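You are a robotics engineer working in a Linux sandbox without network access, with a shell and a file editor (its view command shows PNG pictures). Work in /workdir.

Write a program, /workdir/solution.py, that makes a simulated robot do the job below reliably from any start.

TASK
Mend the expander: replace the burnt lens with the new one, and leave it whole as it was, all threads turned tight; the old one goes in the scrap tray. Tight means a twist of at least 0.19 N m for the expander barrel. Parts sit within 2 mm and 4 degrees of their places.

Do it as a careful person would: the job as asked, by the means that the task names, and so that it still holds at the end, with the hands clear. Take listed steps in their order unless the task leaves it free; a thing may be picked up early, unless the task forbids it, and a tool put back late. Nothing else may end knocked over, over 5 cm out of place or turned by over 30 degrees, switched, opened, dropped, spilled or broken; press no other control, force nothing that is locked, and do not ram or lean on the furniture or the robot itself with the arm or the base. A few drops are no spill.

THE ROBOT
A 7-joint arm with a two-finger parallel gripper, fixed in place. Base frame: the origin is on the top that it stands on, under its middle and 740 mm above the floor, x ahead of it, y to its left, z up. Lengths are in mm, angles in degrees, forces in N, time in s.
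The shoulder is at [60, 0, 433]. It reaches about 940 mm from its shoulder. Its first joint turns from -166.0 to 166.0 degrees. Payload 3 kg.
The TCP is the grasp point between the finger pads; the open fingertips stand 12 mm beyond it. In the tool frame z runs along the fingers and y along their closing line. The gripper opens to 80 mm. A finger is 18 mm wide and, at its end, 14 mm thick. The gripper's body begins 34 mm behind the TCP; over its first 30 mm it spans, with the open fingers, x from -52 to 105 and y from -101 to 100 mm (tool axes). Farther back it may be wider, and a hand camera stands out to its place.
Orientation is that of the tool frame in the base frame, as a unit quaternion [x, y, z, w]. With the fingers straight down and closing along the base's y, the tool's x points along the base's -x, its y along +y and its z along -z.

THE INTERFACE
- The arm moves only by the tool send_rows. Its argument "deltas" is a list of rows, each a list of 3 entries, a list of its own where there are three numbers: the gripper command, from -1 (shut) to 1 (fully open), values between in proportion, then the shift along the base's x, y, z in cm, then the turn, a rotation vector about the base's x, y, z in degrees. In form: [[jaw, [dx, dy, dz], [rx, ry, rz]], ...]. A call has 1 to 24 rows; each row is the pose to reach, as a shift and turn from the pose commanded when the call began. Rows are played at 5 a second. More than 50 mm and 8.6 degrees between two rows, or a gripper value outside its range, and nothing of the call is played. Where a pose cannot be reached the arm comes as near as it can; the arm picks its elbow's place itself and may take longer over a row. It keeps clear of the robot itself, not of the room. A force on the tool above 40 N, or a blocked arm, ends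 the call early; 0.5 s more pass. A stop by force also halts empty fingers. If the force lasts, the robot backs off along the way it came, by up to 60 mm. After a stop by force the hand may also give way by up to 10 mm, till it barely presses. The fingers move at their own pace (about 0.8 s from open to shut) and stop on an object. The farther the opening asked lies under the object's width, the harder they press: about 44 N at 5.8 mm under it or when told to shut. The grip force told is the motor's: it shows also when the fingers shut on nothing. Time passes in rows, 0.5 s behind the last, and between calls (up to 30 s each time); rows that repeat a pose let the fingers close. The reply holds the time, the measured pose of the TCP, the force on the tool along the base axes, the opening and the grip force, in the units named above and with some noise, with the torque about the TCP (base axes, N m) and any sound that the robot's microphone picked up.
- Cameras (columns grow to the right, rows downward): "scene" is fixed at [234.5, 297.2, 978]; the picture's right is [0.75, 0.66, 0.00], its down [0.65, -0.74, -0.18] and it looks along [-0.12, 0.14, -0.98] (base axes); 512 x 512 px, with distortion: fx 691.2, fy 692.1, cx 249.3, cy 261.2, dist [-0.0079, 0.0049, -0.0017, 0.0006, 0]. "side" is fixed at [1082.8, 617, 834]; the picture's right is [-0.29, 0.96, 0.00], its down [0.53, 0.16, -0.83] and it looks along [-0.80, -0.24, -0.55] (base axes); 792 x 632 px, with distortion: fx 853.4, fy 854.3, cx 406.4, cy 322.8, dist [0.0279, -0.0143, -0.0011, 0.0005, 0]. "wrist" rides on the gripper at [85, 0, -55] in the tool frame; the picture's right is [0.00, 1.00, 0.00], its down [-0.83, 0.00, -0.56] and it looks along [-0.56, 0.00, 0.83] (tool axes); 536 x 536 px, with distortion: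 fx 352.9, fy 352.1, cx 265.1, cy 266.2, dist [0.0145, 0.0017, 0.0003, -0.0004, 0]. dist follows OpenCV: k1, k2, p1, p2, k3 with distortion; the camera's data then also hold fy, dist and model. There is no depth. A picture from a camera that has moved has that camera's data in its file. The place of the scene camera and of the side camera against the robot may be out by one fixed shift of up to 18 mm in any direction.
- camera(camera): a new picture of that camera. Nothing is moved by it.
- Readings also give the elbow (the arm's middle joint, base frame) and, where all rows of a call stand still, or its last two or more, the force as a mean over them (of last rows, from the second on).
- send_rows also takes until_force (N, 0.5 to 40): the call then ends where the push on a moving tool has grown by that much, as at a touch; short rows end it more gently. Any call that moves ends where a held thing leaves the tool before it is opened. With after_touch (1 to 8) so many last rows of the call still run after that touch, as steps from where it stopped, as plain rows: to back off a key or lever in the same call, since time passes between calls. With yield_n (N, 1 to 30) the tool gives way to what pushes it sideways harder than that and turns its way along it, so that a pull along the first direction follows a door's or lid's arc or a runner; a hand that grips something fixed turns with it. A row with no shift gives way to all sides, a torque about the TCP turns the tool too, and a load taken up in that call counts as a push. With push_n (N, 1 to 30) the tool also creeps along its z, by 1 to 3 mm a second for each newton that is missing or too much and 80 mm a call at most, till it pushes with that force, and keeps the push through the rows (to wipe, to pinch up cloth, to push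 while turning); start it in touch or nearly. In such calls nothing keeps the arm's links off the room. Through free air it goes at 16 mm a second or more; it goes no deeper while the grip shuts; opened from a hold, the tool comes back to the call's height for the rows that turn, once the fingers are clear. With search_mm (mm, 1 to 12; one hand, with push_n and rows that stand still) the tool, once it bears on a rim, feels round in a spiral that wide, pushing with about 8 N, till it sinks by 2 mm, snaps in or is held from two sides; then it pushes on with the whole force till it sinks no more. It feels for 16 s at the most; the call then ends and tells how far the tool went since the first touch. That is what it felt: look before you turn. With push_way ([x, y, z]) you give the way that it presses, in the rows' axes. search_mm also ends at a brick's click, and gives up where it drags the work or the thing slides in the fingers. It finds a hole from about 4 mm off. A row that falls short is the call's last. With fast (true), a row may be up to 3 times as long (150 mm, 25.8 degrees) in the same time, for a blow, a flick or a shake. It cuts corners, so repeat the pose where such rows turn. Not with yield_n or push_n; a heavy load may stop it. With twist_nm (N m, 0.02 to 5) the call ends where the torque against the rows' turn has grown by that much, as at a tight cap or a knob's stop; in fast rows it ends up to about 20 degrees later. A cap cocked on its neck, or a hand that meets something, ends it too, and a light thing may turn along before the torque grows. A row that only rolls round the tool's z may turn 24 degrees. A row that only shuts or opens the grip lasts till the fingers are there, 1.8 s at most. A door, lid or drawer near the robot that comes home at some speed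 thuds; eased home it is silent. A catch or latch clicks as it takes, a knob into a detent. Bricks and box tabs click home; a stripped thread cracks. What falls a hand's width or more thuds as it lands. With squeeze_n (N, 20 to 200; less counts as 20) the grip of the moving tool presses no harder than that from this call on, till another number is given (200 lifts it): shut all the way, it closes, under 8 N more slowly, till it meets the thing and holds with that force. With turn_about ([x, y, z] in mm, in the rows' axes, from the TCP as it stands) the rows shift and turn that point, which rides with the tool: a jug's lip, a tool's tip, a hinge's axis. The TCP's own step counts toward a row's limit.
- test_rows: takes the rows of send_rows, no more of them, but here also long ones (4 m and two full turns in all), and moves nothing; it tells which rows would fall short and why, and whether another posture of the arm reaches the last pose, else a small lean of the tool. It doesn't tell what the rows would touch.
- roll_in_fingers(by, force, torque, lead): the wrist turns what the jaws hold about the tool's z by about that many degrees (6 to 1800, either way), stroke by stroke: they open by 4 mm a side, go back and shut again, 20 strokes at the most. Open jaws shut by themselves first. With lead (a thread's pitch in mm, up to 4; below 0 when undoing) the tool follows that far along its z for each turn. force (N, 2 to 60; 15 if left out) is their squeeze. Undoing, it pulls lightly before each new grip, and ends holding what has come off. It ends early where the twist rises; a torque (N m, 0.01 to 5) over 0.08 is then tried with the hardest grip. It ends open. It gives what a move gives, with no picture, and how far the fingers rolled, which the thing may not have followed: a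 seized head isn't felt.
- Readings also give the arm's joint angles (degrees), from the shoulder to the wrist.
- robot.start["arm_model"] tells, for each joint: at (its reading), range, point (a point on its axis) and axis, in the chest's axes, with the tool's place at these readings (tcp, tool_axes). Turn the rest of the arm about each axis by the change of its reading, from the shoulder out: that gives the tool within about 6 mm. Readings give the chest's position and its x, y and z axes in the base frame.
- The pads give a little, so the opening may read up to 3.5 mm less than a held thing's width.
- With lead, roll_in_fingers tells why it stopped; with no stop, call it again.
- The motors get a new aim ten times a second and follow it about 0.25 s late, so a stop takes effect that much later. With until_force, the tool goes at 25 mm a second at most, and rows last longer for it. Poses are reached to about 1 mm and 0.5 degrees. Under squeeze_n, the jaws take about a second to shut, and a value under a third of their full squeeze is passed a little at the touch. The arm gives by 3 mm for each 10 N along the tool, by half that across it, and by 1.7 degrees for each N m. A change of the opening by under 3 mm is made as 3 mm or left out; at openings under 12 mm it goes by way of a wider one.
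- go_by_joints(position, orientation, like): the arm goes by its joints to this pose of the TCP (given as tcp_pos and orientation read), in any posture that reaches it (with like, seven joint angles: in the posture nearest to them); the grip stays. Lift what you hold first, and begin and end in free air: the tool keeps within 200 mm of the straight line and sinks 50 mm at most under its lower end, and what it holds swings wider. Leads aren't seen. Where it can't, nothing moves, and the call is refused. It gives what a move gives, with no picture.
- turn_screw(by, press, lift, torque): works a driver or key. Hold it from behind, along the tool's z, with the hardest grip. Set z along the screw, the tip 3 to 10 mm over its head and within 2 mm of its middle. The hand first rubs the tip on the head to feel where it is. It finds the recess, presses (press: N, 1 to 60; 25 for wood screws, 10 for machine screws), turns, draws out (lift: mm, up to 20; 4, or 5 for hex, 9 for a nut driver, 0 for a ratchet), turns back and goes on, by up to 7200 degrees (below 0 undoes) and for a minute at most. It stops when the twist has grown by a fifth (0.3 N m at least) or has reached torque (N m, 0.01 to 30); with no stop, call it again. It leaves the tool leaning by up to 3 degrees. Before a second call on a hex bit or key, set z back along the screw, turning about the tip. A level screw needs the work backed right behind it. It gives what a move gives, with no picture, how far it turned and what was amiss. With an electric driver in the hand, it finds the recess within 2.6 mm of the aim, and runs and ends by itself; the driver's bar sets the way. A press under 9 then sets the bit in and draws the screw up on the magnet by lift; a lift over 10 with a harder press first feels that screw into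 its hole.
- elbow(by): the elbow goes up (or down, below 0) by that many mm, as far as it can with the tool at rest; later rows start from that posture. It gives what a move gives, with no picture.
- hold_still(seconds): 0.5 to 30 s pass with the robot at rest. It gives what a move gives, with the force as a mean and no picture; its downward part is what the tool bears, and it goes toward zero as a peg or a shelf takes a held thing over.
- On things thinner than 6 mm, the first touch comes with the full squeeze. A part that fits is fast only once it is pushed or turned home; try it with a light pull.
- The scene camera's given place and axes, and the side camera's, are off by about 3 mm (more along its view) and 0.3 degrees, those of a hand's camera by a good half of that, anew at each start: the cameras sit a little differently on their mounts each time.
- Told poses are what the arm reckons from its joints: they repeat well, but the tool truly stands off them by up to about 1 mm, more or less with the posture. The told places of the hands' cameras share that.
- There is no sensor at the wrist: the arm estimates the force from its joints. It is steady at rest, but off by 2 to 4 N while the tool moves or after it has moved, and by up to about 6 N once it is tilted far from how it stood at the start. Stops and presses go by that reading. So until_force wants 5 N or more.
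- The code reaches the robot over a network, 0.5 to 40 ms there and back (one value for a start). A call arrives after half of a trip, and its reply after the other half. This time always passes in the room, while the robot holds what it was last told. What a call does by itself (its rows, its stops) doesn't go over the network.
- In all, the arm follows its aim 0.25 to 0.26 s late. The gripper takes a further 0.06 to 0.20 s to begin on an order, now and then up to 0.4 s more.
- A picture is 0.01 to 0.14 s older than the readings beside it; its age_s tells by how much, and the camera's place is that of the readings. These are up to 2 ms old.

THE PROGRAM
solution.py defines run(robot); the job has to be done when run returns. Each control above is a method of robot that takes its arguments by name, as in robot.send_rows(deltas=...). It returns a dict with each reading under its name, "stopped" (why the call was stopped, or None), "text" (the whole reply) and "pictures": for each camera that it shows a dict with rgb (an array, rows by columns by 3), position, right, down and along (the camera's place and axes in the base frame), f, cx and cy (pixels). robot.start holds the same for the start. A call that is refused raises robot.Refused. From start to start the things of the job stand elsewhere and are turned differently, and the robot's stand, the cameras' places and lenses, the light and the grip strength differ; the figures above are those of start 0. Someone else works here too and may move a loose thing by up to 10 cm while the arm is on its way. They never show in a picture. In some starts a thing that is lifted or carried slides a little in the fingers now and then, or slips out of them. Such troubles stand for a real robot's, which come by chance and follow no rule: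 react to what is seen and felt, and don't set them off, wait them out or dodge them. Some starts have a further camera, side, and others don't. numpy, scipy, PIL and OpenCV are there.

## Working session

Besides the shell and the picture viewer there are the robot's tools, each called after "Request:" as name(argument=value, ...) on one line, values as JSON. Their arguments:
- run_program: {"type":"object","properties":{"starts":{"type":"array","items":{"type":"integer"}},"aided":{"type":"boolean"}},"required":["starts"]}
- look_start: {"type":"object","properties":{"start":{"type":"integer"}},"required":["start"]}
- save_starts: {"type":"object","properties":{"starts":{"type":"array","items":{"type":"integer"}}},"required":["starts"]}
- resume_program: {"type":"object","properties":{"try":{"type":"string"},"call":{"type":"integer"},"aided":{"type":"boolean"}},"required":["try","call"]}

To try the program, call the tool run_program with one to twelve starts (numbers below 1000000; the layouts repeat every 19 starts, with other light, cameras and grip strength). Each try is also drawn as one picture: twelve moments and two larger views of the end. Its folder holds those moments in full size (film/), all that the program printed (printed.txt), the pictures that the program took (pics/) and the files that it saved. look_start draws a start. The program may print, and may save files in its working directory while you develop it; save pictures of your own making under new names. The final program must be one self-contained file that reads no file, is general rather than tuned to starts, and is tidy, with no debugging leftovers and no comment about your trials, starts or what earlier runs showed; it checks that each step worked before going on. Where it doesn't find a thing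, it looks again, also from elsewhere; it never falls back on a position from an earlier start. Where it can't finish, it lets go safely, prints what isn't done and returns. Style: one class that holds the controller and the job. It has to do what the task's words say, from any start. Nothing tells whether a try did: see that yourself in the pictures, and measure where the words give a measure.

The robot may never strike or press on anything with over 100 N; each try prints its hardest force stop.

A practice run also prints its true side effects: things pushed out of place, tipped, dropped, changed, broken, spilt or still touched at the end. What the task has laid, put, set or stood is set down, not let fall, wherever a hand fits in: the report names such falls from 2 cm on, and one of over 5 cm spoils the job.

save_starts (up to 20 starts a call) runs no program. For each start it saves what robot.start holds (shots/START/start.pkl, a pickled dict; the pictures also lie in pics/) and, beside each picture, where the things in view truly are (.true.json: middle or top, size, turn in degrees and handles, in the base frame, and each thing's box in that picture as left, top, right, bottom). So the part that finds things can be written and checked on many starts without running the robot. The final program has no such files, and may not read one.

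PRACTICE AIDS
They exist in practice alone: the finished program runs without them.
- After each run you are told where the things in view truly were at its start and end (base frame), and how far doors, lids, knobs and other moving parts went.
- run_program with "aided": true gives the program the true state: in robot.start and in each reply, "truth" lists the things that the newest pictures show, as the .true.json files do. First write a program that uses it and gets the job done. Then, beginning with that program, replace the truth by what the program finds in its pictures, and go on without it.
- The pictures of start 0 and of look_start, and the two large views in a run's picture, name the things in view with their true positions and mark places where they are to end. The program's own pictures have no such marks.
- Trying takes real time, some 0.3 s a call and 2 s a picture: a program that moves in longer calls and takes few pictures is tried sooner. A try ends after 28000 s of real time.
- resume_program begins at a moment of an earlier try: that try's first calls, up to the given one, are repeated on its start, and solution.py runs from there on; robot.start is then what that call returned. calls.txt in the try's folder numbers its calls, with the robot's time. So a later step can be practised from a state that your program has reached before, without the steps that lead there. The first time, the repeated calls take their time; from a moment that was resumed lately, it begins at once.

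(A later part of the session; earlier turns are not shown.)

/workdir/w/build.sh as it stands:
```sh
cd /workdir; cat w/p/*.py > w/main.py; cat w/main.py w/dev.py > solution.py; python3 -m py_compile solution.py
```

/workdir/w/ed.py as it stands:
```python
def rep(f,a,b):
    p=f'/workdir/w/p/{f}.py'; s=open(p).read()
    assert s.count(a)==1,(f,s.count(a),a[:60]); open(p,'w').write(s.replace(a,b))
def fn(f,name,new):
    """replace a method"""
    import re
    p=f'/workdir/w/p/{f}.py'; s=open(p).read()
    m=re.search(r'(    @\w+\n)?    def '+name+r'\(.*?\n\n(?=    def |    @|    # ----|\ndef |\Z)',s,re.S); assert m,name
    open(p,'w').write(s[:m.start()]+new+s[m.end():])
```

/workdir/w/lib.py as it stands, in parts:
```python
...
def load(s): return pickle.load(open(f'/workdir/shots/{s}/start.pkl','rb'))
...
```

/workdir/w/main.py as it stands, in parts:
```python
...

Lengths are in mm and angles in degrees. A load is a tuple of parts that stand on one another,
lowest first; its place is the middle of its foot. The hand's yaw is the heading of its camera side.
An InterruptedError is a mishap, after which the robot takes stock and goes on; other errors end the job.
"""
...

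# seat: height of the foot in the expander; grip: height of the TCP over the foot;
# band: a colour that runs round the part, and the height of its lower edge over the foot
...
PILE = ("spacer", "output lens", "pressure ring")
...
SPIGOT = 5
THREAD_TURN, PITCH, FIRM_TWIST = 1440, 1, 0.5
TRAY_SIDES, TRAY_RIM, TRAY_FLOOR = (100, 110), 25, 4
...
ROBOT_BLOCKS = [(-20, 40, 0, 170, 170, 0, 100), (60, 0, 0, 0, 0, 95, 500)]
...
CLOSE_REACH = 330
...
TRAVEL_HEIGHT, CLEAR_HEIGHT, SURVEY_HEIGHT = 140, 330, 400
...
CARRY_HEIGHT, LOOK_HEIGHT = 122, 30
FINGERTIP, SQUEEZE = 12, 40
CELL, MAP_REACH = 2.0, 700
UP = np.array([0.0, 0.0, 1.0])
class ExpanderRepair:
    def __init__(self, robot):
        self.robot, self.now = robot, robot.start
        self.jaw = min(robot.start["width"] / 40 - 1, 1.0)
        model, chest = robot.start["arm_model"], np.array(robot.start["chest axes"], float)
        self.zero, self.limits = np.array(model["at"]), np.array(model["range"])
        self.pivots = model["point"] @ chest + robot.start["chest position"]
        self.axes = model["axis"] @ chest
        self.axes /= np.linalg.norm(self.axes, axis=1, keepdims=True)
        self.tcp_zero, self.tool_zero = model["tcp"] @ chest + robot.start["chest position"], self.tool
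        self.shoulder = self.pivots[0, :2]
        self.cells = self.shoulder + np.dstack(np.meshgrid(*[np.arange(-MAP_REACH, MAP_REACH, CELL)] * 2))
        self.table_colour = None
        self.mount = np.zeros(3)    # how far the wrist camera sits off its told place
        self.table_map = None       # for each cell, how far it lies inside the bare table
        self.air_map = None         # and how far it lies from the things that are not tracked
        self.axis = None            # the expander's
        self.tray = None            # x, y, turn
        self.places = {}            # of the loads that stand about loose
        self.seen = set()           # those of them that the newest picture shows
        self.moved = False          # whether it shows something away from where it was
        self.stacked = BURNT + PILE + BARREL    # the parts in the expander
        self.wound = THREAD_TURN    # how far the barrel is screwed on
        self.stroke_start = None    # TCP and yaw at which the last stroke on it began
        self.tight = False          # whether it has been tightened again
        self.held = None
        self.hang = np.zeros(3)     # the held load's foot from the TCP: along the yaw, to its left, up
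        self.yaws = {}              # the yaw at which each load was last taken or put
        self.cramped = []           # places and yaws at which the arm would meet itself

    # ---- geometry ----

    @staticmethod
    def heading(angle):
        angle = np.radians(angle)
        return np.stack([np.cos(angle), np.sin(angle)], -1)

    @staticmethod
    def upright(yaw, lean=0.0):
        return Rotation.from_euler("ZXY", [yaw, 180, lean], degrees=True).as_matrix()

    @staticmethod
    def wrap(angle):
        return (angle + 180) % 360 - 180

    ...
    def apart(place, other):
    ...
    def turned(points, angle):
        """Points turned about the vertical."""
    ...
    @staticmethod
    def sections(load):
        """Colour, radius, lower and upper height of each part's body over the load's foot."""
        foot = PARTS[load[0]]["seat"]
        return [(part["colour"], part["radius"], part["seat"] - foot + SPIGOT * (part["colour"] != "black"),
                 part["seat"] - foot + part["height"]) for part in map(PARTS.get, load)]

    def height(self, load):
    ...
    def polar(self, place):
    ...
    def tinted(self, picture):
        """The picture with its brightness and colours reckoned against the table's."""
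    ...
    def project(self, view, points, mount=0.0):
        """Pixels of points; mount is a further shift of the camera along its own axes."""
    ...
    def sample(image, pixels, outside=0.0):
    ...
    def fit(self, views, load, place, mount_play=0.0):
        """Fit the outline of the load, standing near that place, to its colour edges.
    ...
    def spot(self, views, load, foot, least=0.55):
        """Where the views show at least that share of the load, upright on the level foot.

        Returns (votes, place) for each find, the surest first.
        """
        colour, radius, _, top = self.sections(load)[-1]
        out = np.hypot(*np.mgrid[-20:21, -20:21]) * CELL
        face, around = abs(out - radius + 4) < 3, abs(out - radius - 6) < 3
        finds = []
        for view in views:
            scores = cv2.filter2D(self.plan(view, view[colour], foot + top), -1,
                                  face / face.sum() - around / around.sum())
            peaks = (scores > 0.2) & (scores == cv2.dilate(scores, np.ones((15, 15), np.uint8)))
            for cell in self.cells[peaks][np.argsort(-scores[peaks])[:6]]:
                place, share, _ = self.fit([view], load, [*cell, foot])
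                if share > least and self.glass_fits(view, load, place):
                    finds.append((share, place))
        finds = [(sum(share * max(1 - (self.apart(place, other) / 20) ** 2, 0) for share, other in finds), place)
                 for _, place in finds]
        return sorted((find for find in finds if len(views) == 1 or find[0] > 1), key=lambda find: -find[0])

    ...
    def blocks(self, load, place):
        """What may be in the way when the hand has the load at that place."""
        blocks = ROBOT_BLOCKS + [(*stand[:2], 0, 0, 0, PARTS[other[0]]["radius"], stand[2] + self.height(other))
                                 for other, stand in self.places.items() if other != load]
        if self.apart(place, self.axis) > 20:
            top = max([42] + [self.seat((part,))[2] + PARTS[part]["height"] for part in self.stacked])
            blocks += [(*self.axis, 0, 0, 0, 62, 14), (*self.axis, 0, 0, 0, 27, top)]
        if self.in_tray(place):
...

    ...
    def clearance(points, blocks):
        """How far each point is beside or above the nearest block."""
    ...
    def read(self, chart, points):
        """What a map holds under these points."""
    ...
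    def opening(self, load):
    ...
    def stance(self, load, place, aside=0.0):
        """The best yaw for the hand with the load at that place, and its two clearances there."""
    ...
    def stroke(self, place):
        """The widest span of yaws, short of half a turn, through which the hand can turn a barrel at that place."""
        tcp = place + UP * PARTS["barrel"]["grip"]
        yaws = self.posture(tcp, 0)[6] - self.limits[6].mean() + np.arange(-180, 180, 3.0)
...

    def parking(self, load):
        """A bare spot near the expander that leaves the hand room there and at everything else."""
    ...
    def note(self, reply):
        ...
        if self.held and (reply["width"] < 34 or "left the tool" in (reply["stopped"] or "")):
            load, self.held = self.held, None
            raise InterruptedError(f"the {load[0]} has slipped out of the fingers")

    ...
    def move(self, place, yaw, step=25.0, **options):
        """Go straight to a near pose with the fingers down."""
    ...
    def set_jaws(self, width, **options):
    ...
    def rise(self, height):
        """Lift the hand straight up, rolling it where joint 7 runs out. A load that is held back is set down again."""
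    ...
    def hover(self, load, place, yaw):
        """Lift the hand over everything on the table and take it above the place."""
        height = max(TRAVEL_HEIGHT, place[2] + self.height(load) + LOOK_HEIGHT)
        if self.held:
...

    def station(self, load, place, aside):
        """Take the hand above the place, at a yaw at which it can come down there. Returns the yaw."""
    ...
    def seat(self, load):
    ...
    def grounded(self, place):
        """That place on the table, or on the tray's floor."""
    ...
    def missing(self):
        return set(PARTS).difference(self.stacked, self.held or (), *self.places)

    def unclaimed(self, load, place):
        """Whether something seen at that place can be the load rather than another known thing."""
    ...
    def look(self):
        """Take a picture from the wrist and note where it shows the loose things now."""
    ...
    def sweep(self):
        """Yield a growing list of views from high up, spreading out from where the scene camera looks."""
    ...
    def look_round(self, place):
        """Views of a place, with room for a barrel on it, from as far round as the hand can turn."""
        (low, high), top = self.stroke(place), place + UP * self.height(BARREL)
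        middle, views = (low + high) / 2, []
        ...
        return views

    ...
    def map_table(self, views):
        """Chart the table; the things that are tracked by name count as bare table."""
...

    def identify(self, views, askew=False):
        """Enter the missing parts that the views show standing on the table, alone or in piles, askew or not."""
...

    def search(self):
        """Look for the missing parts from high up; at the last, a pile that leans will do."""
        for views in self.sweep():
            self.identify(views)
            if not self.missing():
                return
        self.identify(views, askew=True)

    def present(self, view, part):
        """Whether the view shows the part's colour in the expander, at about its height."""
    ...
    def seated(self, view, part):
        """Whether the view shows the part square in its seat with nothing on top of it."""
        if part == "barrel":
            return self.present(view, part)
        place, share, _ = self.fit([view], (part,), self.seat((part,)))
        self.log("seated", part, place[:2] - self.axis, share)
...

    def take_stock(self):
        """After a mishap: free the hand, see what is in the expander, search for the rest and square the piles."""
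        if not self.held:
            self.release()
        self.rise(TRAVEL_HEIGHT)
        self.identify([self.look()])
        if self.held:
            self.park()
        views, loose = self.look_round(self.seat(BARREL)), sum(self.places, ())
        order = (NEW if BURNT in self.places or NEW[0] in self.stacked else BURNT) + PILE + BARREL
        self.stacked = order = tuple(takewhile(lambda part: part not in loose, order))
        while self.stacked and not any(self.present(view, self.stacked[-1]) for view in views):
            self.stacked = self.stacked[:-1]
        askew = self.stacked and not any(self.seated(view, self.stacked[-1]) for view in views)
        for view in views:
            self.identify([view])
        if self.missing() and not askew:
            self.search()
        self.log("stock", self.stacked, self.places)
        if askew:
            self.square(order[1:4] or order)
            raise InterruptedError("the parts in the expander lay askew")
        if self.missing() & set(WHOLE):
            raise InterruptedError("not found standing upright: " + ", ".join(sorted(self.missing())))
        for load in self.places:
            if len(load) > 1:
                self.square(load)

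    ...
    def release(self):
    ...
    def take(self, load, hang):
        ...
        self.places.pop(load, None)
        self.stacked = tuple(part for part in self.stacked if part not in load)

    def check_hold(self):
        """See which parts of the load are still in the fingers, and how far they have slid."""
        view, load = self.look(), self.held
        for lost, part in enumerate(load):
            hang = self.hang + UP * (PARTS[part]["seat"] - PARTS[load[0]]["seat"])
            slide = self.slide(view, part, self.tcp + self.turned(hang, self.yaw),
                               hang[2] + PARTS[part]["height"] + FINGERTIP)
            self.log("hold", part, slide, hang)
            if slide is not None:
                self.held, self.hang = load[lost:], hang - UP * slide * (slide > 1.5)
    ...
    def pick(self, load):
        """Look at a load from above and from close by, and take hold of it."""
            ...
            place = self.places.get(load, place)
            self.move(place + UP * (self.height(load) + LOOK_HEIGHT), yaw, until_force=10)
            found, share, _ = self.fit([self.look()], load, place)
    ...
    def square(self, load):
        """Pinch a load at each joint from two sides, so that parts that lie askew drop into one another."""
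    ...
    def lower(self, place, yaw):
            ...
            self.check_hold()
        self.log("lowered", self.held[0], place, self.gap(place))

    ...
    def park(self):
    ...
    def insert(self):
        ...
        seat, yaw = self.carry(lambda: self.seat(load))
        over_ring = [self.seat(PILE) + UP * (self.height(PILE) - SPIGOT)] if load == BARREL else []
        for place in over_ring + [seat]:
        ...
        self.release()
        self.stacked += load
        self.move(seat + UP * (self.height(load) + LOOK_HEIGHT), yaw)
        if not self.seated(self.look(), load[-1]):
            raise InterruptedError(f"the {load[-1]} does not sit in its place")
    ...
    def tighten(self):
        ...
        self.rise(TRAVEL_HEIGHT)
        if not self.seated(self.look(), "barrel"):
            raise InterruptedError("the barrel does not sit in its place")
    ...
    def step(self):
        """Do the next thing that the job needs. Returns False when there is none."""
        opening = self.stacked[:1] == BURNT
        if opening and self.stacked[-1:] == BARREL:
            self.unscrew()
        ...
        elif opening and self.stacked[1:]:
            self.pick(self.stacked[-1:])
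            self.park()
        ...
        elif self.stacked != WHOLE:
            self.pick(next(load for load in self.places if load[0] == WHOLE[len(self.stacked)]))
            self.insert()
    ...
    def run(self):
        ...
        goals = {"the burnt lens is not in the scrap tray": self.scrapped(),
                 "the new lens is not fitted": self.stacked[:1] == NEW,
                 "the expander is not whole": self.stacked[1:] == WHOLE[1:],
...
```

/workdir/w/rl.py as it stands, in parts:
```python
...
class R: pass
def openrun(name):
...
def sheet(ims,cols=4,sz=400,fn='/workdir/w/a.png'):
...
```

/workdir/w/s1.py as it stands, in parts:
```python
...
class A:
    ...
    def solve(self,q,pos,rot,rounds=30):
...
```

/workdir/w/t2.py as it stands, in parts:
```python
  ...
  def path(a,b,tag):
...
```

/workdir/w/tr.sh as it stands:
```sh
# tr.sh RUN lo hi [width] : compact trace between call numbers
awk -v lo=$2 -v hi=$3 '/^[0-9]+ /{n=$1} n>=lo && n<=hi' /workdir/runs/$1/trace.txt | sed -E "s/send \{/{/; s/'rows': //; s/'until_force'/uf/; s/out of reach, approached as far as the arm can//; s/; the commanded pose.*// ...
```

```bash
cd /workdir; cat w/rl.py; ls runs/061_start152; ls w/*.py | tr '\n' ' '; sh w/tr.sh 061_start152 190 223 160 | grep -v "^[0-9]* camera" | cut -c1-160 | head -40
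```

```text
"""replay helpers: pictures of a run with their camera data"""
import pickle,glob,cv2,numpy as np,sys,os
sys.path.insert(0,'/workdir/w')
from lib import load
exec(open('/workdir/w/main.py').read())
np.set_printoptions(precision=2,suppress=True,linewidth=200)
class R: pass
def openrun(name):
    L=pickle.load(open(f'/workdir/runs/{name}/log.pkl','rb')); fs=sorted(glob.glob(f'/workdir/runs/{name}/pics/*_wrist.png'))
    fs=[f for f in fs if not os.path.basename(f).startswith('000')]
    assert len(fs)==len(L['pics']),(len(fs),len(L['pics']))
    P={}; T={}
    for f,(n,rep,pics,last) in zip(fs,L['pics']):
        for t in rep.get('truth',[]) or []: T[t['name']]=t
        P[n]=dict(pics['wrist'],rgb=cv2.imread(f)[...,::-1].copy(),last=last,truth=dict(T),shown={t['name'] for t in rep.get('truth',[]) or []})
    r=R(); r.start=load(int(name.split('start')[1])%19); e=ExpanderRepair(r); e.log=lambda *a:None
    ks=sorted(P)[:3]; e.table_colour=np.median([P[k]['rgb'][40:330,140:400] for k in ks],(0,1,2)).astype(np.float32)
    for l in open(f'/workdir/runs/{name}/trace.txt'):
        if 'calibrated' in l: e.mount=np.array(l.split('[')[-1].split(']')[0].split(),float)[-3:]
    return e,P
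def sheet(ims,cols=4,sz=400,fn='/workdir/w/a.png'):
    out=[]
    for lab,im in ims:
        if im.dtype!=np.uint8: im=(np.clip(im,0,1)*255).astype(np.uint8)
        if im.ndim==2: im=np.dstack([im]*3)
        im=cv2.resize(np.ascontiguousarray(im[...,::-1]),(sz,sz),interpolation=cv2.INTER_AREA); cv2.putText(im,str(lab),(5,18),0,0.55,(0,255,0),2); out.append(im)
    while len(out)%cols: out.append(np.zeros_like(out[0]))
    cv2.imwrite(fn,np.vstack([np.hstack(out[i:i+cols]) for i in range(0,len(out),cols)]))
calls.txt
film
film.png
log.pkl
pics
printed.txt
solution.py
state78.pkl
trace.txt
w/aim.py w/att.py w/att2.py w/base.py w/c1.py w/cyc.py w/dev.py w/dip.py w/drop.py w/drop2.py w/e.py w/ed.py w/final.py w/final_v2.py w/fl.py w/gb.py w/gba.py w/gbb.py w/k2.py w/k3.py w/kin.py w/kin0.py w/lib.py w/m2.py w/main.py w/mkstate.py w/mont.py w/moved.py w/plate.py w/rl.py w/s1.py w/scat.py w/sheet.py w/t1.py w/t10.py w/t2.py w/t3.py w/t4.py w/t5.py w/t6.py w/t7.py w/t8.py w/t9.py w/tr.py 190 go_by_joints REFUSED it found no way there; nothing moved
191 go_by_joints REFUSED it found no way there; nothing moved
192 go_by_joints REFUSED it found no way there; nothing moved
193 go_by_joints REFUSED it found no way there; nothing moved
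194 go_by_joints REFUSED it found no way there; nothing moved
195 go_by_joints REFUSED it found no way there; nothing moved
196 go_by_joints REFUSED it found no way there; nothing moved
197 go_by_joints REFUSED it found no way there; nothing moved
198 go_by_joints REFUSED it found no way there; nothing moved
199 go_by_joints REFUSED it found no way there; nothing moved
200 go_by_joints REFUSED it found no way there; nothing moved
  # Traceback (most recent call last):
  File "solution.py",line 950,in run
    self.mend()
    ~~~~~~~~~^^
  File "solution.py",line 927,in mend
    while self.step():
          ~~~~~~~~~^^
  File "solution.py",line 907,in step
    self.park()
    ~~~~~~~~~^^
  File "solution.py",line 780,in park
    self.set_down(lambda: self.parking(self.held))
    ~~~~~~~~~~~~~^^^^^^^^^^^^^^^^^^^^^^^^^^^^^^^^^
  File "solution.py",line 765,in set_down
    place,yaw = self.carry(target)
                 ~~~~~~~~~~^^^^^^^^
  File "solution.py",line 744,in carry
    yaw = self.yaws[self.held] = self.station(self.held,place,-self.hang[0])
                                 ~~~~~~~~~~~~^^^^^^^^^^^^^^^^^^^^^^^^^^^^^^^^^
  File "solution.py",line 504,in station
    raise RuntimeError(f"the hand has no room for the {load[0]}")
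RuntimeError: the hand has no room for the spacer

201 go_by_joints REFUSED it found no way there; nothing moved
202 go_by_joints REFUSED it found no way there; nothing moved
203 go_by_joints REFUSED it found no way there; nothing moved
204 go_by_joints REFUSED it found no way there; nothing moved
205 go_by_joints REFUSED it found no way there; nothing moved
206 go_b {} R461 t286.7 p[-150.7,360.9,154.9] yaw 101.6 tilt 8.7 F[-0.5,-0.3,0.0] w41.4 29.3 q[115,15,-1,153,-40,3,-127]  
```

```bash
cd /workdir/w; cat p/1geo.py | head -5; python3 - <<'E'
from ed import *
import re
rep('0head', '''Lengths are in mm and angles in degrees. A load is a tuple of parts that stand on one another,
lowest first; its place is the middle of its foot. The hand's yaw is the heading of its camera side.
An InterruptedError is a mishap, after which the robot takes stock and goes on; other errors end the job.''',
'''Lengths are in mm and angles in degrees. A part's place is the middle of its foot. The hand's yaw is the
heading of its camera side. An InterruptedError is a mishap, after which the robot takes stock and goes on;
other errors end the job.''')
s=open('p/0head.py').read()
a=s.index('# seat: height'); b=s.index('THREAD_TURN, PITCH')
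s=s[:a]+'''# heights over a part's foot: spigot, where its body begins; grip, of the TCP; band, of the lower edge of a colour
# that runs round it; seat is the height of its foot in the expander
PARTS = {
    "burnt lens": dict(colour="red", radius=21, height=18, spigot=5, grip=18.7, band=("red", 5), seat=37),
    "new lens": dict(colour="red", radius=21, height=18, spigot=5, grip=18.7, band=("red", 5), seat=37),
    "spacer": dict(colour="green", radius=21, height=29, spigot=5, grip=26, band=("green", 5), seat=50),
    "output lens": dict(colour="blue", radius=21, height=18, spigot=5, grip=18.7, band=("blue", 5), seat=74),
    "pressure ring": dict(colour="gold", radius=21, height=15, spigot=5, grip=18.7, band=("gold", 5), seat=87),
    "barrel": dict(colour="black", radius=27.5, height=77, spigot=0, grip=57.5, band=("yellow", 14.5), seat=30),
}
BURNT, NEW, SPACER, OUTPUT, RING, BARREL = PARTS
WHOLE = [NEW, SPACER, OUTPUT, RING, BARREL]
'''+s[b:]
s=s.replace('self.stacked = BURNT + PILE + BARREL    # the parts in the expander','self.stacked = [BURNT] + WHOLE[1:]    # the parts in the expander')
open('p/0head.py','w').write(s)
fn('1geo','sections','')
fn('1geo','height','''    @staticmethod
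    def top(part, place):
        return place + UP * PARTS[part]["height"]

''')
fn('2see','fit','''    def fit(self, views, part, place, mount_play=0.0):
        """Fit the outline of the part, standing near that place, to its colour edges.

        Returns its place, the share of the outline that was seen, and the shift of the camera's mount,
        which is fitted along if it is given some play.
        """
        shape, first, ways = PARTS[part], np.r_[place, 0, 0, 0], self.heading(np.arange(0, 360, 5))
        rim = shape["radius"] * np.c_[self.heading(np.arange(0, 360, 3)), np.zeros(120)]
        body = np.vstack([rim + UP * shape["spigot"], rim + UP * shape["height"]])

        def outline(guess):
            return np.array([self.project(view, guess[:3] + body, guess[3:]) for view in views])

        def extents(guess):
            return (outline(guess) @ ways.T).max(1).ravel()

        play = np.array([20, 20, 0] + [mount_play] * 3)
        guess, free = first.copy(), np.flatnonzero(play)
        stiffness = np.diag(1.0 / np.square(play[free]))
        for reach in (14, 7, 4, 4):
            points, steps = outline(guess), np.arange(-reach - 1.5, reach + 1.6, 0.5)
            outermost = np.take_along_axis(points, (points @ ways.T).argmax(1)[..., None], 1)
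            lines = outermost[..., None, :] + ways[:, None] * steps[:, None]
            profiles = np.vstack([self.sample(view[shape["colour"]], line, np.nan) for view, line in zip(views, lines)])
            falls = np.nan_to_num(profiles[:, :-6] - profiles[:, 6:])
            peak = np.maximum(falls - 0.7 * falls.max(1, keepdims=True), 0)
            peak *= abs(steps[3:-3] - steps[3:-3][falls.argmax(1), None]) < 2.5
            edges = extents(guess) + peak @ steps[3:-3] / (peak.sum(1) + 1e-9)
            sharp = np.clip(falls.max(1) / 0.1 - 1, 0, 1)
            for _ in range(3):
                misses = edges - extents(guess)
                slopes = np.array([(extents(guess + 0.1 * np.eye(6)[k]) - edges + misses) / 0.1 for k in free])
                weighted = slopes * sharp / (1 + (3 * misses / reach) ** 2)
                guess[free] += np.linalg.solve(weighted @ slopes.T + stiffness,
                                               weighted @ misses - stiffness @ (guess - first)[free])
        tolerance = 1 + 0.013 * np.ptp(points[..., 0], axis=1).mean()
        return guess[:3], np.mean(sharp * (abs(edges - extents(guess)) < tolerance)), guess[3:]

''')
rep('2see','colour, radius, _, top = self.sections(load)[-1]','colour, radius, top = (PARTS[part][key] for key in ("colour", "radius", "height"))')
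rep('4room','''        blocks = ROBOT_BLOCKS + [(*stand[:2], 0, 0, 0, PARTS[other[0]]["radius"], stand[2] + self.height(other))
''','''        blocks = ROBOT_BLOCKS + [(*stand[:2], 0, 0, 0, PARTS[other]["radius"], self.top(other, stand)[2])
''')
rep('4room','top = max([42] + [self.seat((part,))[2] + PARTS[part]["height"] for part in self.stacked])','top = max([42] + [self.top(other, self.seat(other))[2] for other in self.stacked])')
rep('5move','place[2] + self.height(load) + LOOK_HEIGHT','self.top(part, place)[2] + LOOK_HEIGHT')
rep('5move','''            load, self.held = self.held, None
            raise InterruptedError(f"the {load[0]} has''','''            part, self.held = self.held, None
            raise InterruptedError(f"the {part} has''')
rep('6find','set(PARTS).difference(self.stacked, self.held or (), *self.places)','set(PARTS).difference(self.stacked, [self.held], self.places)')
rep('6find','place + UP * self.height(BARREL)','self.top(BARREL, place)')
fn('6find','identify','''    def identify(self, views):
        """Enter the missing parts that the views show standing on the table."""
        finds = [(votes, part, place) for part in self.missing() for votes, place in self.spot(views, part, 0)]
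        for _, part, place in sorted(finds, key=lambda find: -find[0]):
            if part in self.missing() and self.unclaimed(part, place):
                self.places[part] = self.grounded(place)
                self.log("identified", part, place)

''')
fn('6find','search','''    def search(self):
        """Look for the missing parts from high up."""
        for views in self.sweep():
            self.identify(views)
            if not self.missing():
                return

''')
s=open('p/6find.py').read()
s=s[:s.index('    def take_stock')]+'''    def take_stock(self):
        """After a mishap: free the hand, see what is in the expander and search for the rest."""
        if not self.held:
            self.release()
        self.rise(TRAVEL_HEIGHT)
        self.identify([self.look()])
        if self.held:
            self.park()
        views = self.look_round(self.seat(BARREL))
        order = [NEW if BURNT in self.places or NEW in self.stacked else BURNT] + WHOLE[1:]
        self.stacked = list(takewhile(lambda part: part not in self.places, order))
        while self.stacked and not any(self.present(view, self.stacked[-1]) for view in views):
            self.stacked.pop()
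        askew = self.stacked and not any(self.seated(view, self.stacked[-1]) for view in views)
        for view in views:
            self.identify([view])
        if self.missing() and not askew:
            self.search()
        self.log("stock", self.stacked, self.places)
        if askew:
            self.square()
            raise InterruptedError("the parts in the expander lay askew")
        if self.missing() & set(WHOLE):
            raise InterruptedError("not found standing upright: " + ", ".join(sorted(self.missing())))

'''
s=s.replace('self.seat((part,))','self.seat(part)').replace('self.fit([view], (part,),','self.fit([view], part,').replace('part == "barrel"','part == BARREL')
open('p/6find.py','w').write(s)
rep('7job','''        self.stacked = tuple(part for part in self.stacked if part not in load)''','''        self.stacked = [other for other in self.stacked if other != part]''')
fn('7job','check_hold','''    def check_hold(self):
        """See how far the held part has slid in the fingers."""
        slide = self.slide(self.look(), self.held, self.tcp + self.turned(self.hang, self.yaw),
                           self.top(self.held, self.hang)[2] + FINGERTIP)
        self.log("hold", self.held, slide, self.hang)
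        if slide is not None and slide > 1.5:
            self.hang = self.hang - UP * slide

''')
fn('7job','square','''    def square(self):
        """Pinch the upper parts in the expander from two sides, so that those that lie askew drop into one another."""
        parts = self.stacked[1:4] or self.stacked
        lowest, aside = parts[0], self.aside(parts[0])
        for _ in range(2):
            self.set_jaws(self.opening(lowest) + 10)
            yaw = self.station(lowest, self.seat(lowest), aside)
            for part in parts:
                grip = self.seat(part) + self.turned(np.array([aside, 0, PARTS[part]["grip"]]), yaw)
                if not self.move(grip, yaw, step=5, until_force=8):
                    self.grip(part)
                    self.set_jaws(self.opening(part) + 10)
            self.yaws[lowest] = yaw + 90

''')
rep('7job','self.move(place + UP * (self.height(load) + LOOK_HEIGHT), yaw, until_force=10)','self.move(self.top(part, place) + UP * LOOK_HEIGHT, yaw, until_force=10)')
rep('7job','[self.seat(PILE) + UP * (self.height(PILE) - SPIGOT)]','[self.top(RING, self.seat(RING)) - 5 * UP]')
rep('7job','''        self.stacked += load
        self.move(seat + UP * (self.height(load) + LOOK_HEIGHT), yaw)''','''        self.stacked.append(part)
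        self.move(self.top(part, seat) + UP * LOOK_HEIGHT, yaw)''')
rep('7job','self.seated(self.look(), "barrel")','self.seated(self.look(), BARREL)')
rep('7job','''        opening = self.stacked[:1] == BURNT
        if opening and self.stacked[-1:] == BARREL:''','''        opening = BURNT in self.stacked
        if opening and BARREL in self.stacked:''')
rep('7job','self.pick(self.stacked[-1:])','self.pick(self.stacked[-1])')
rep('7job','self.pick(next(load for load in self.places if load[0] == WHOLE[len(self.stacked)]))','self.pick(WHOLE[len(self.stacked)])')
rep('7job','self.stacked[:1] == NEW','NEW in self.stacked')
rep('7job','self.held[0]','self.held')
import glob
for f in glob.glob('p/*.py'):
    s=open(f).read()
    s=s.replace('load[0]','load').replace('load[-1]','load').replace('PARTS["barrel"]','PARTS[BARREL]')
    s=re.sub(r'\bload(s?)\b',r'part\1',s)
    open(f,'w').write(s)
E
sh build.sh; grep -n "PILE\|SPIGOT\|LOADS\|self.height\|sections\|\[0\]\]" main.py; wc -l main.py; awk 'length>120' main.py
```

```text
    # ---- geometry ----

    @staticmethod
    def heading(angle):
        angle = np.radians(angle)
939 main.py
```

```bash
cd /workdir/w; python3 - <<'E'
from ed import *
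fn('7job','square','''    def square(self):
        """Pinch the parts in the expander at each joint from two sides, so that they drop into one another."""
        lowest, highest = self.stacked[0], self.stacked[-1]
        least = max(self.seat(lowest)[2] + PARTS[lowest]["grip"], self.top(highest, self.seat(highest))[2] - 26)
        aside = self.aside(lowest)
        for _ in range(2):
            self.set_jaws(self.opening(lowest) + 10)
            yaw = self.station(lowest, self.seat(lowest), aside)
            for height in sorted({max(least, self.seat(part)[2] + FINGERTIP + 1) for part in self.stacked}):
                if not self.move(np.r_[self.axis + aside * self.heading(yaw), height], yaw, step=5, until_force=8):
                    self.grip(lowest)
                    self.set_jaws(self.opening(lowest) + 10)
            self.yaws[lowest] = yaw + 90

''')
E
sh build.sh
cat > mk19.py <<'E'
from rl import *
out={}
for run in sorted(glob.glob('/workdir/runs/04[678]_start*')):
    name=os.path.basename(run); lay=int(name.split('start')[1])%19
    e,P=openrun(name); ks=sorted(P); e.mount=np.zeros(3)
    views=[e.tinted(P[k]) for k in ks[:3]]
    b,l=e.spot(views,BARREL,30,0.42),e.spot(views,NEW,0); t=[x for x in map(e.spot_tray,views) if x is not None]
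    if not(b and l and t): print(name,'needs more'); continue
    e.axis,e.places[NEW],e.tray=b[0][1][:2],l[0][1],t[-1]; e.map_table(views)
    out.setdefault(lay,[]).append(dict(name=name,axis=e.axis,places=e.places,tray=e.tray,table_map=e.table_map.astype(np.float16),air_map=e.air_map.astype(np.float16)))
pickle.dump(out,open('maps19.pkl','wb')); print({k:len(v) for k,v in sorted(out.items())})
E
time python3 mk19.py
cat > park.py <<'E'
from rl import *
M=pickle.load(open('maps19.pkl','rb')); ims=[]
for lay in sorted(M):
  for j,m in enumerate(M[lay]):
    r=R(); r.start=load(lay); e=ExpanderRepair(r); e.log=lambda *a:None
    e.axis,e.places,e.tray=m['axis'],dict(m['places']),m['tray']; e.table_map=m['table_map'].astype(np.float32); e.air_map=m['air_map'].astype(np.float32)
    im=np.dstack([np.where(e.table_map>0,0.8,np.where(e.air_map>0,0.4,0.1))]*3); im=np.ascontiguousarray((im*255).astype(np.uint8))
    px=lambda p:tuple(((np.asarray(p)[:2]-e.cells[0,0])/CELL).astype(int).tolist())
    line=[]; cl=e.polar(e.axis)[0]<CLOSE_REACH
    for part,col in ((BARREL,(0,0,0)),(RING,(255,160,0)),(OUTPUT,(0,0,255)),(SPACER,(0,160,0))):
        e.stacked.remove(part); s=e.parking(part); e.places[part]=s; cv2.circle(im,px(s),int(PARTS[part]['radius']/2),col,-1)
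        line.append('%3d%s/t%d'%(e.apart(s,e.axis),'*' if (e.polar(s)[0]<CLOSE_REACH)!=cl else ' ',e.read(e.table_map,s)))
    rooms=[tuple(int(v) for v in e.stance(p,e.places[p])[1:]) for p in (NEW,SPACER,OUTPUT,RING,BARREL)]+[tuple(int(v) for v in e.stance(BURNT,e.grounded(e.tray))[1:])]
    if j==0 or '-a' in sys.argv: print(lay,'C' if cl else 'F',' '.join(line),'least',min(k for k,u in rooms),min(u for k,u in rooms))
    if j: continue
    cv2.circle(im,px(e.axis),14,(255,255,255),-1); cv2.circle(im,px(e.places[NEW]),10,(255,0,0),-1); cv2.circle(im,px(e.shoulder),int(CLOSE_REACH/2),(255,0,255),1)
    cv2.drawContours(im,[cv2.boxPoints((px(e.tray),(52,52),e.tray[2])).astype(int)],0,(255,255,0),2)
    c=px(e.shoulder+380*e.heading(e.polar(e.axis)[1])); im=np.pad(im,((200,200),(200,200),(0,0)))[c[1]+20:c[1]+380,c[0]+20:c[0]+380]
    ims.append((lay,im[::-1]))
sheet(ims,5,260)
E
python3 park.py
```

```text
046_start97 needs more
{0: 2, 1: 2, 2: 1, 3: 2, 4: 2, 5: 2, 6: 2, 7: 2, 8: 1, 9: 1, 10: 2, 11: 2, 12: 2, 13: 2, 14: 2, 15: 2, 16: 2, 17: 2, 18: 2}
0 C 163 /t80 138*/t113 286*/t66 278*/t85 least 6 8
1 C 138 /t112 202*/t76 114*/t90 364*/t87 least 6 -2
2 C 181 /t90 215*/t106 343*/t109 108 /t113 least -2 4
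3 C 170*/t156 246*/t102 303*/t62 109*/t76 least 6 14
4 C 139 /t108 139*/t159 251*/t72 215 /t48 least 3 -24
5 C 137*/t170 211*/t113 266*/t81 374*/t64 least 4 2
6 C 205*/t100 200 /t64 117*/t92 109 /t94 least 6 13
7 C 248*/t104 253*/t95 125*/t80 469*/t78 least 6 11
8 C 292*/t73 190 /t57 121*/t78 413*/t48 least 6 10
9 C 171 /t74 298*/t58 124*/t73 393*/t89 least 6 4
10 C 169 /t80 259*/t82 382*/t56 223*/t46 least 5 6
11 C 138 /t110 209*/t72 311*/t60 219*/t78 least 6 8
12 F 138 /t126 138 /t136 276 /t78 228*/t105 least 6 -4
13 C 144 /t102 293*/t64 245*/t83 222*/t54 least 6 6
14 C 140 /t107 228*/t58 123 /t84 263*/t84 least 6 11
15 C 141 /t102 126*/t87 314*/t52 228*/t77 least 6 21
16 C 137 /t112 277*/t74 213*/t50 107*/t82 least 6 4
17 C 139 /t112 209*/t124 250*/t108 378*/t99 least 6 10
18 C 126 /t176 137*/t114 271*/t76 292*/t98 least 6 16
real	3m35.726s
user	3m13.373s
sys	0m15.872s
```

View /workdir/w/a.png

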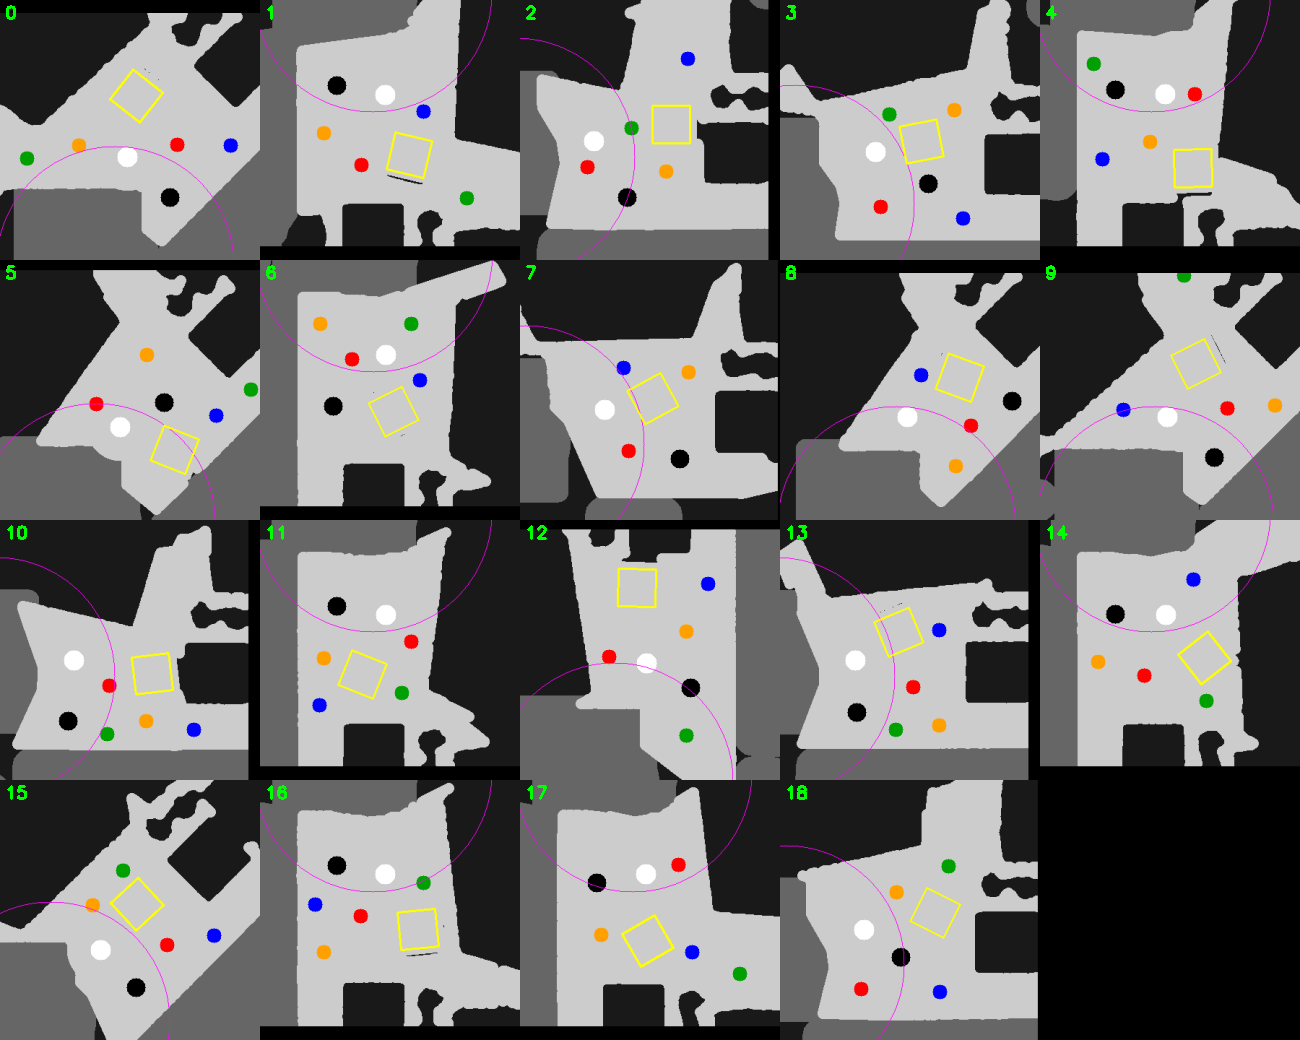

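```bash
cd /workdir/w; python3 - <<'E'
from ed import *
fn('4room','parking','''    def parking(self, part):
        """A bare spot near the expander that leaves the hand room there and at everything else."""
        spots = self.cells[::5, ::5].reshape(-1, 2)
        spots = np.c_[spots, np.zeros(len(spots))]
        spots = spots[(self.read(self.table_map, spots) > 45)
                      & (self.clearance(spots, self.blocks(part, self.shoulder)) > 40)]
        reach, bearing = self.polar(spots)
        wrists = spots[:, :2] + np.where(reach < CLOSE_REACH, 90, -90)[:, None] * self.heading(bearing)
        shortfalls = [130 - self.apart(spots, self.axis), 235 - reach, 85 - self.read(self.table_map, spots),
                      110 - self.read(self.air_map, spots), 100 - self.read(self.air_map, wrists),
                      (125 if part == BARREL else 110) - self.apart(spots, self.tray),
                      *[(130 if BARREL in (part, other) else 75) - self.apart(spots, stand)
                        for other, stand in self.places.items()]]
        costs = np.square(np.maximum(shortfalls, 0)).sum(0) + 5 * self.apart(spots, self.axis)
        costs += 300 * ((reach < CLOSE_REACH) != (self.polar(self.axis)[0] < CLOSE_REACH))
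        for spot in spots[np.argsort(costs)[:300]]:
            if min(self.stance(part, spot)[1:]) > 10:
                return spot
        raise RuntimeError("there is no free spot on the table")

''')
E
sh build.sh; python3 park.py
```

```text
0 C 147 /t79 127*/t118 130*/t126 122*/t104 least 6 8
1 C 127 /t123 127*/t113 195*/t122 109 /t101 least 6 -2
2 C 127 /t172 145 /t102 107 /t91 182 /t74 least -2 4
3 C 158*/t152 237*/t100 278*/t72 196 /t62 least 6 15
4 C 128 /t118 127*/t148 126*/t169 115*/t119 least 3 -24
5 C 127*/t169 187*/t143 254*/t92 243*/t99 least 4 12
6 C 182 /t82 151*/t107 200*/t102 110*/t100 least 6 13
7 C 204*/t116 118*/t92 233*/t94 205*/t80 least 6 14
8 C 183 /t65 118*/t133 230*/t106 293*/t77 least 6 18
9 C 160 /t84 112*/t120 225*/t80 232*/t102 least 6 4
10 C 144 /t105 181*/t116 112*/t107 240*/t106 least 5 6
11 C 127 /t118 157*/t108 223*/t79 275*/t78 least 6 8
12 F 127 /t146 128 /t128 126 /t122 128*/t93 least 6 -4
13 C 128 /t122 121*/t167 198*/t107 214*/t102 least 6 6
14 C 127 /t128 126*/t156 118*/t186 107 /t99 least 6 27
15 C 125 /t120 111 /t175 125*/t90 213*/t108 least 6 16
16 C 127 /t122 183*/t100 152*/t105 205*/t112 least 6 4
17 C 127 /t122 124*/t113 142*/t171 203*/t102 least 6 13
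18 C 126 /t176 126*/t110 195 /t66 253*/t84 least 6 20
```

View /workdir/w/a.png

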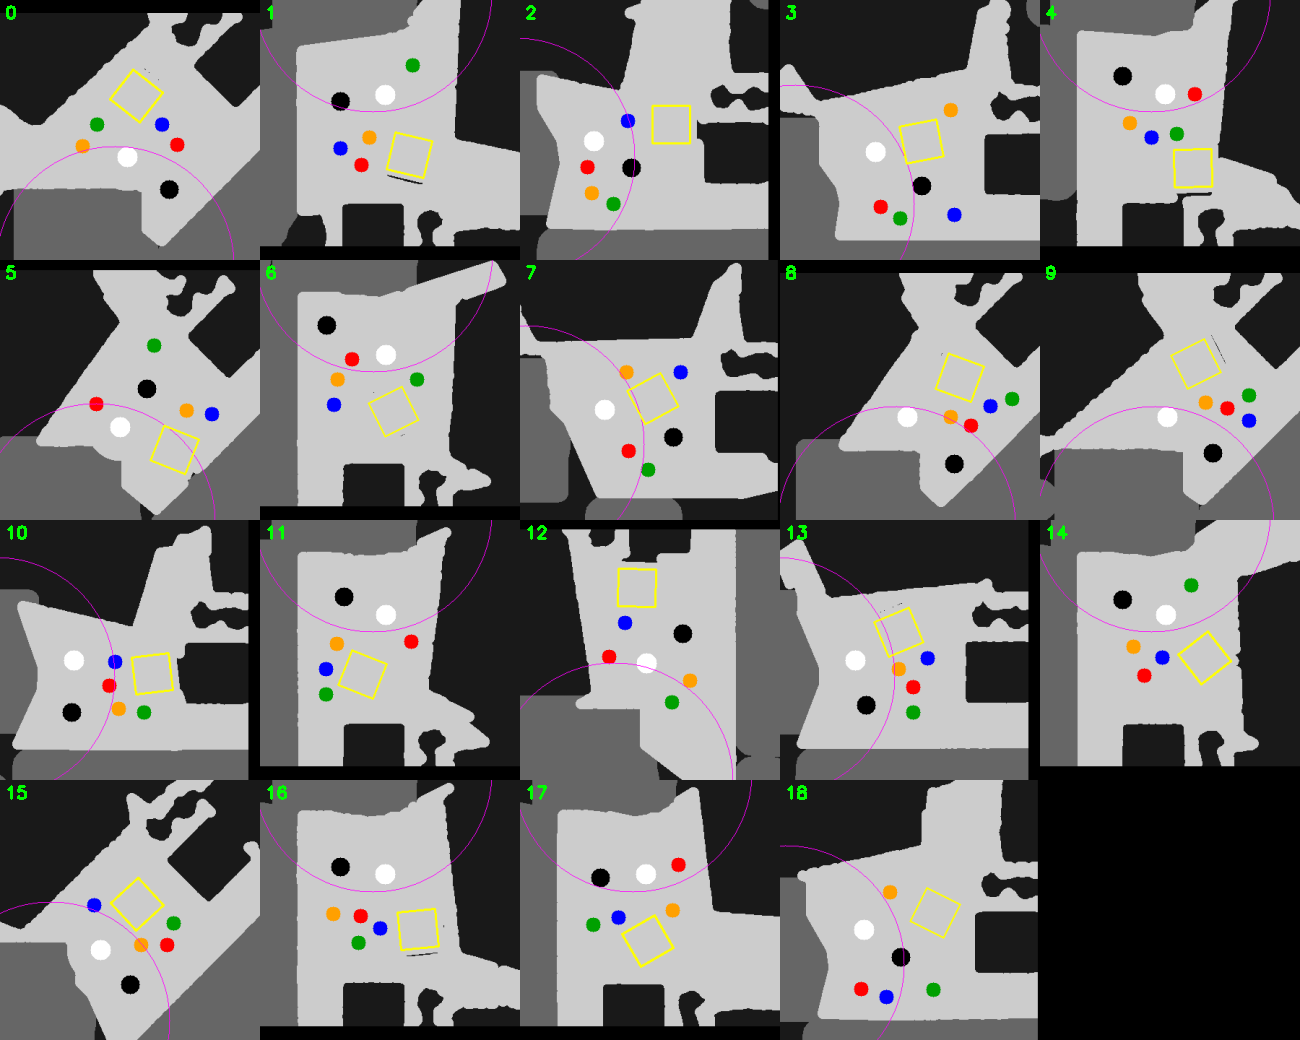

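```bash
cd /workdir/w; python3 - <<'E'
from ed import *
rep('4room','''                      110 - self.read(self.air_map, spots), 100 - self.read(self.air_map, wrists),
                      (125 if part == BARREL else 110) - self.apart(spots, self.tray),
''','''                      110 - self.read(self.air_map, spots), 100 - self.read(self.air_map, wrists),
                      (130 if part in (BARREL, RING) else 110) - self.apart(spots, self.tray),
''')
E
sh build.sh; python3 park.py | cut -c1-60
```

```text
0 C 147 /t79 127*/t118 130*/t126 122*/t104 least 6 8
1 C 127 /t123 127*/t113 195*/t122 109 /t101 least 6 -2
2 C 127 /t172 145 /t102 107 /t91 182 /t74 least -2 4
3 C 158*/t152 246*/t102 278*/t72 196 /t62 least 6 14
4 C 128 /t118 127*/t148 126*/t169 115*/t119 least 3 -24
5 C 127*/t169 202*/t122 253*/t85 243*/t99 least 4 12
6 C 182 /t82 151*/t107 200*/t102 110*/t100 least 6 13
7 C 208*/t116 114*/t92 233*/t94 169 /t78 least 6 14
8 C 183 /t65 118*/t133 230*/t106 293*/t77 least 6 18
9 C 160 /t84 225*/t80 112*/t120 232*/t102 least 6 4
10 C 144 /t105 181*/t116 112*/t107 240*/t106 least 5 6
11 C 127 /t118 161*/t100 216*/t80 275*/t78 least 6 8
12 F 127 /t146 128 /t128 126 /t122 128*/t93 least 6 -4
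13 C 128 /t122 214*/t102 121*/t167 198*/t107 least 6 6
14 C 127 /t128 126*/t156 118*/t186 107 /t99 least 6 27
15 C 125 /t120 120 /t161 125*/t90 213*/t108 least 6 16
16 C 127 /t122 183*/t100 152*/t105 205*/t112 least 6 4
17 C 127 /t122 122*/t101 142*/t171 203*/t102 least 6 13
18 C 126 /t176 126*/t110 195 /t66 253*/t84 least 6 20
```

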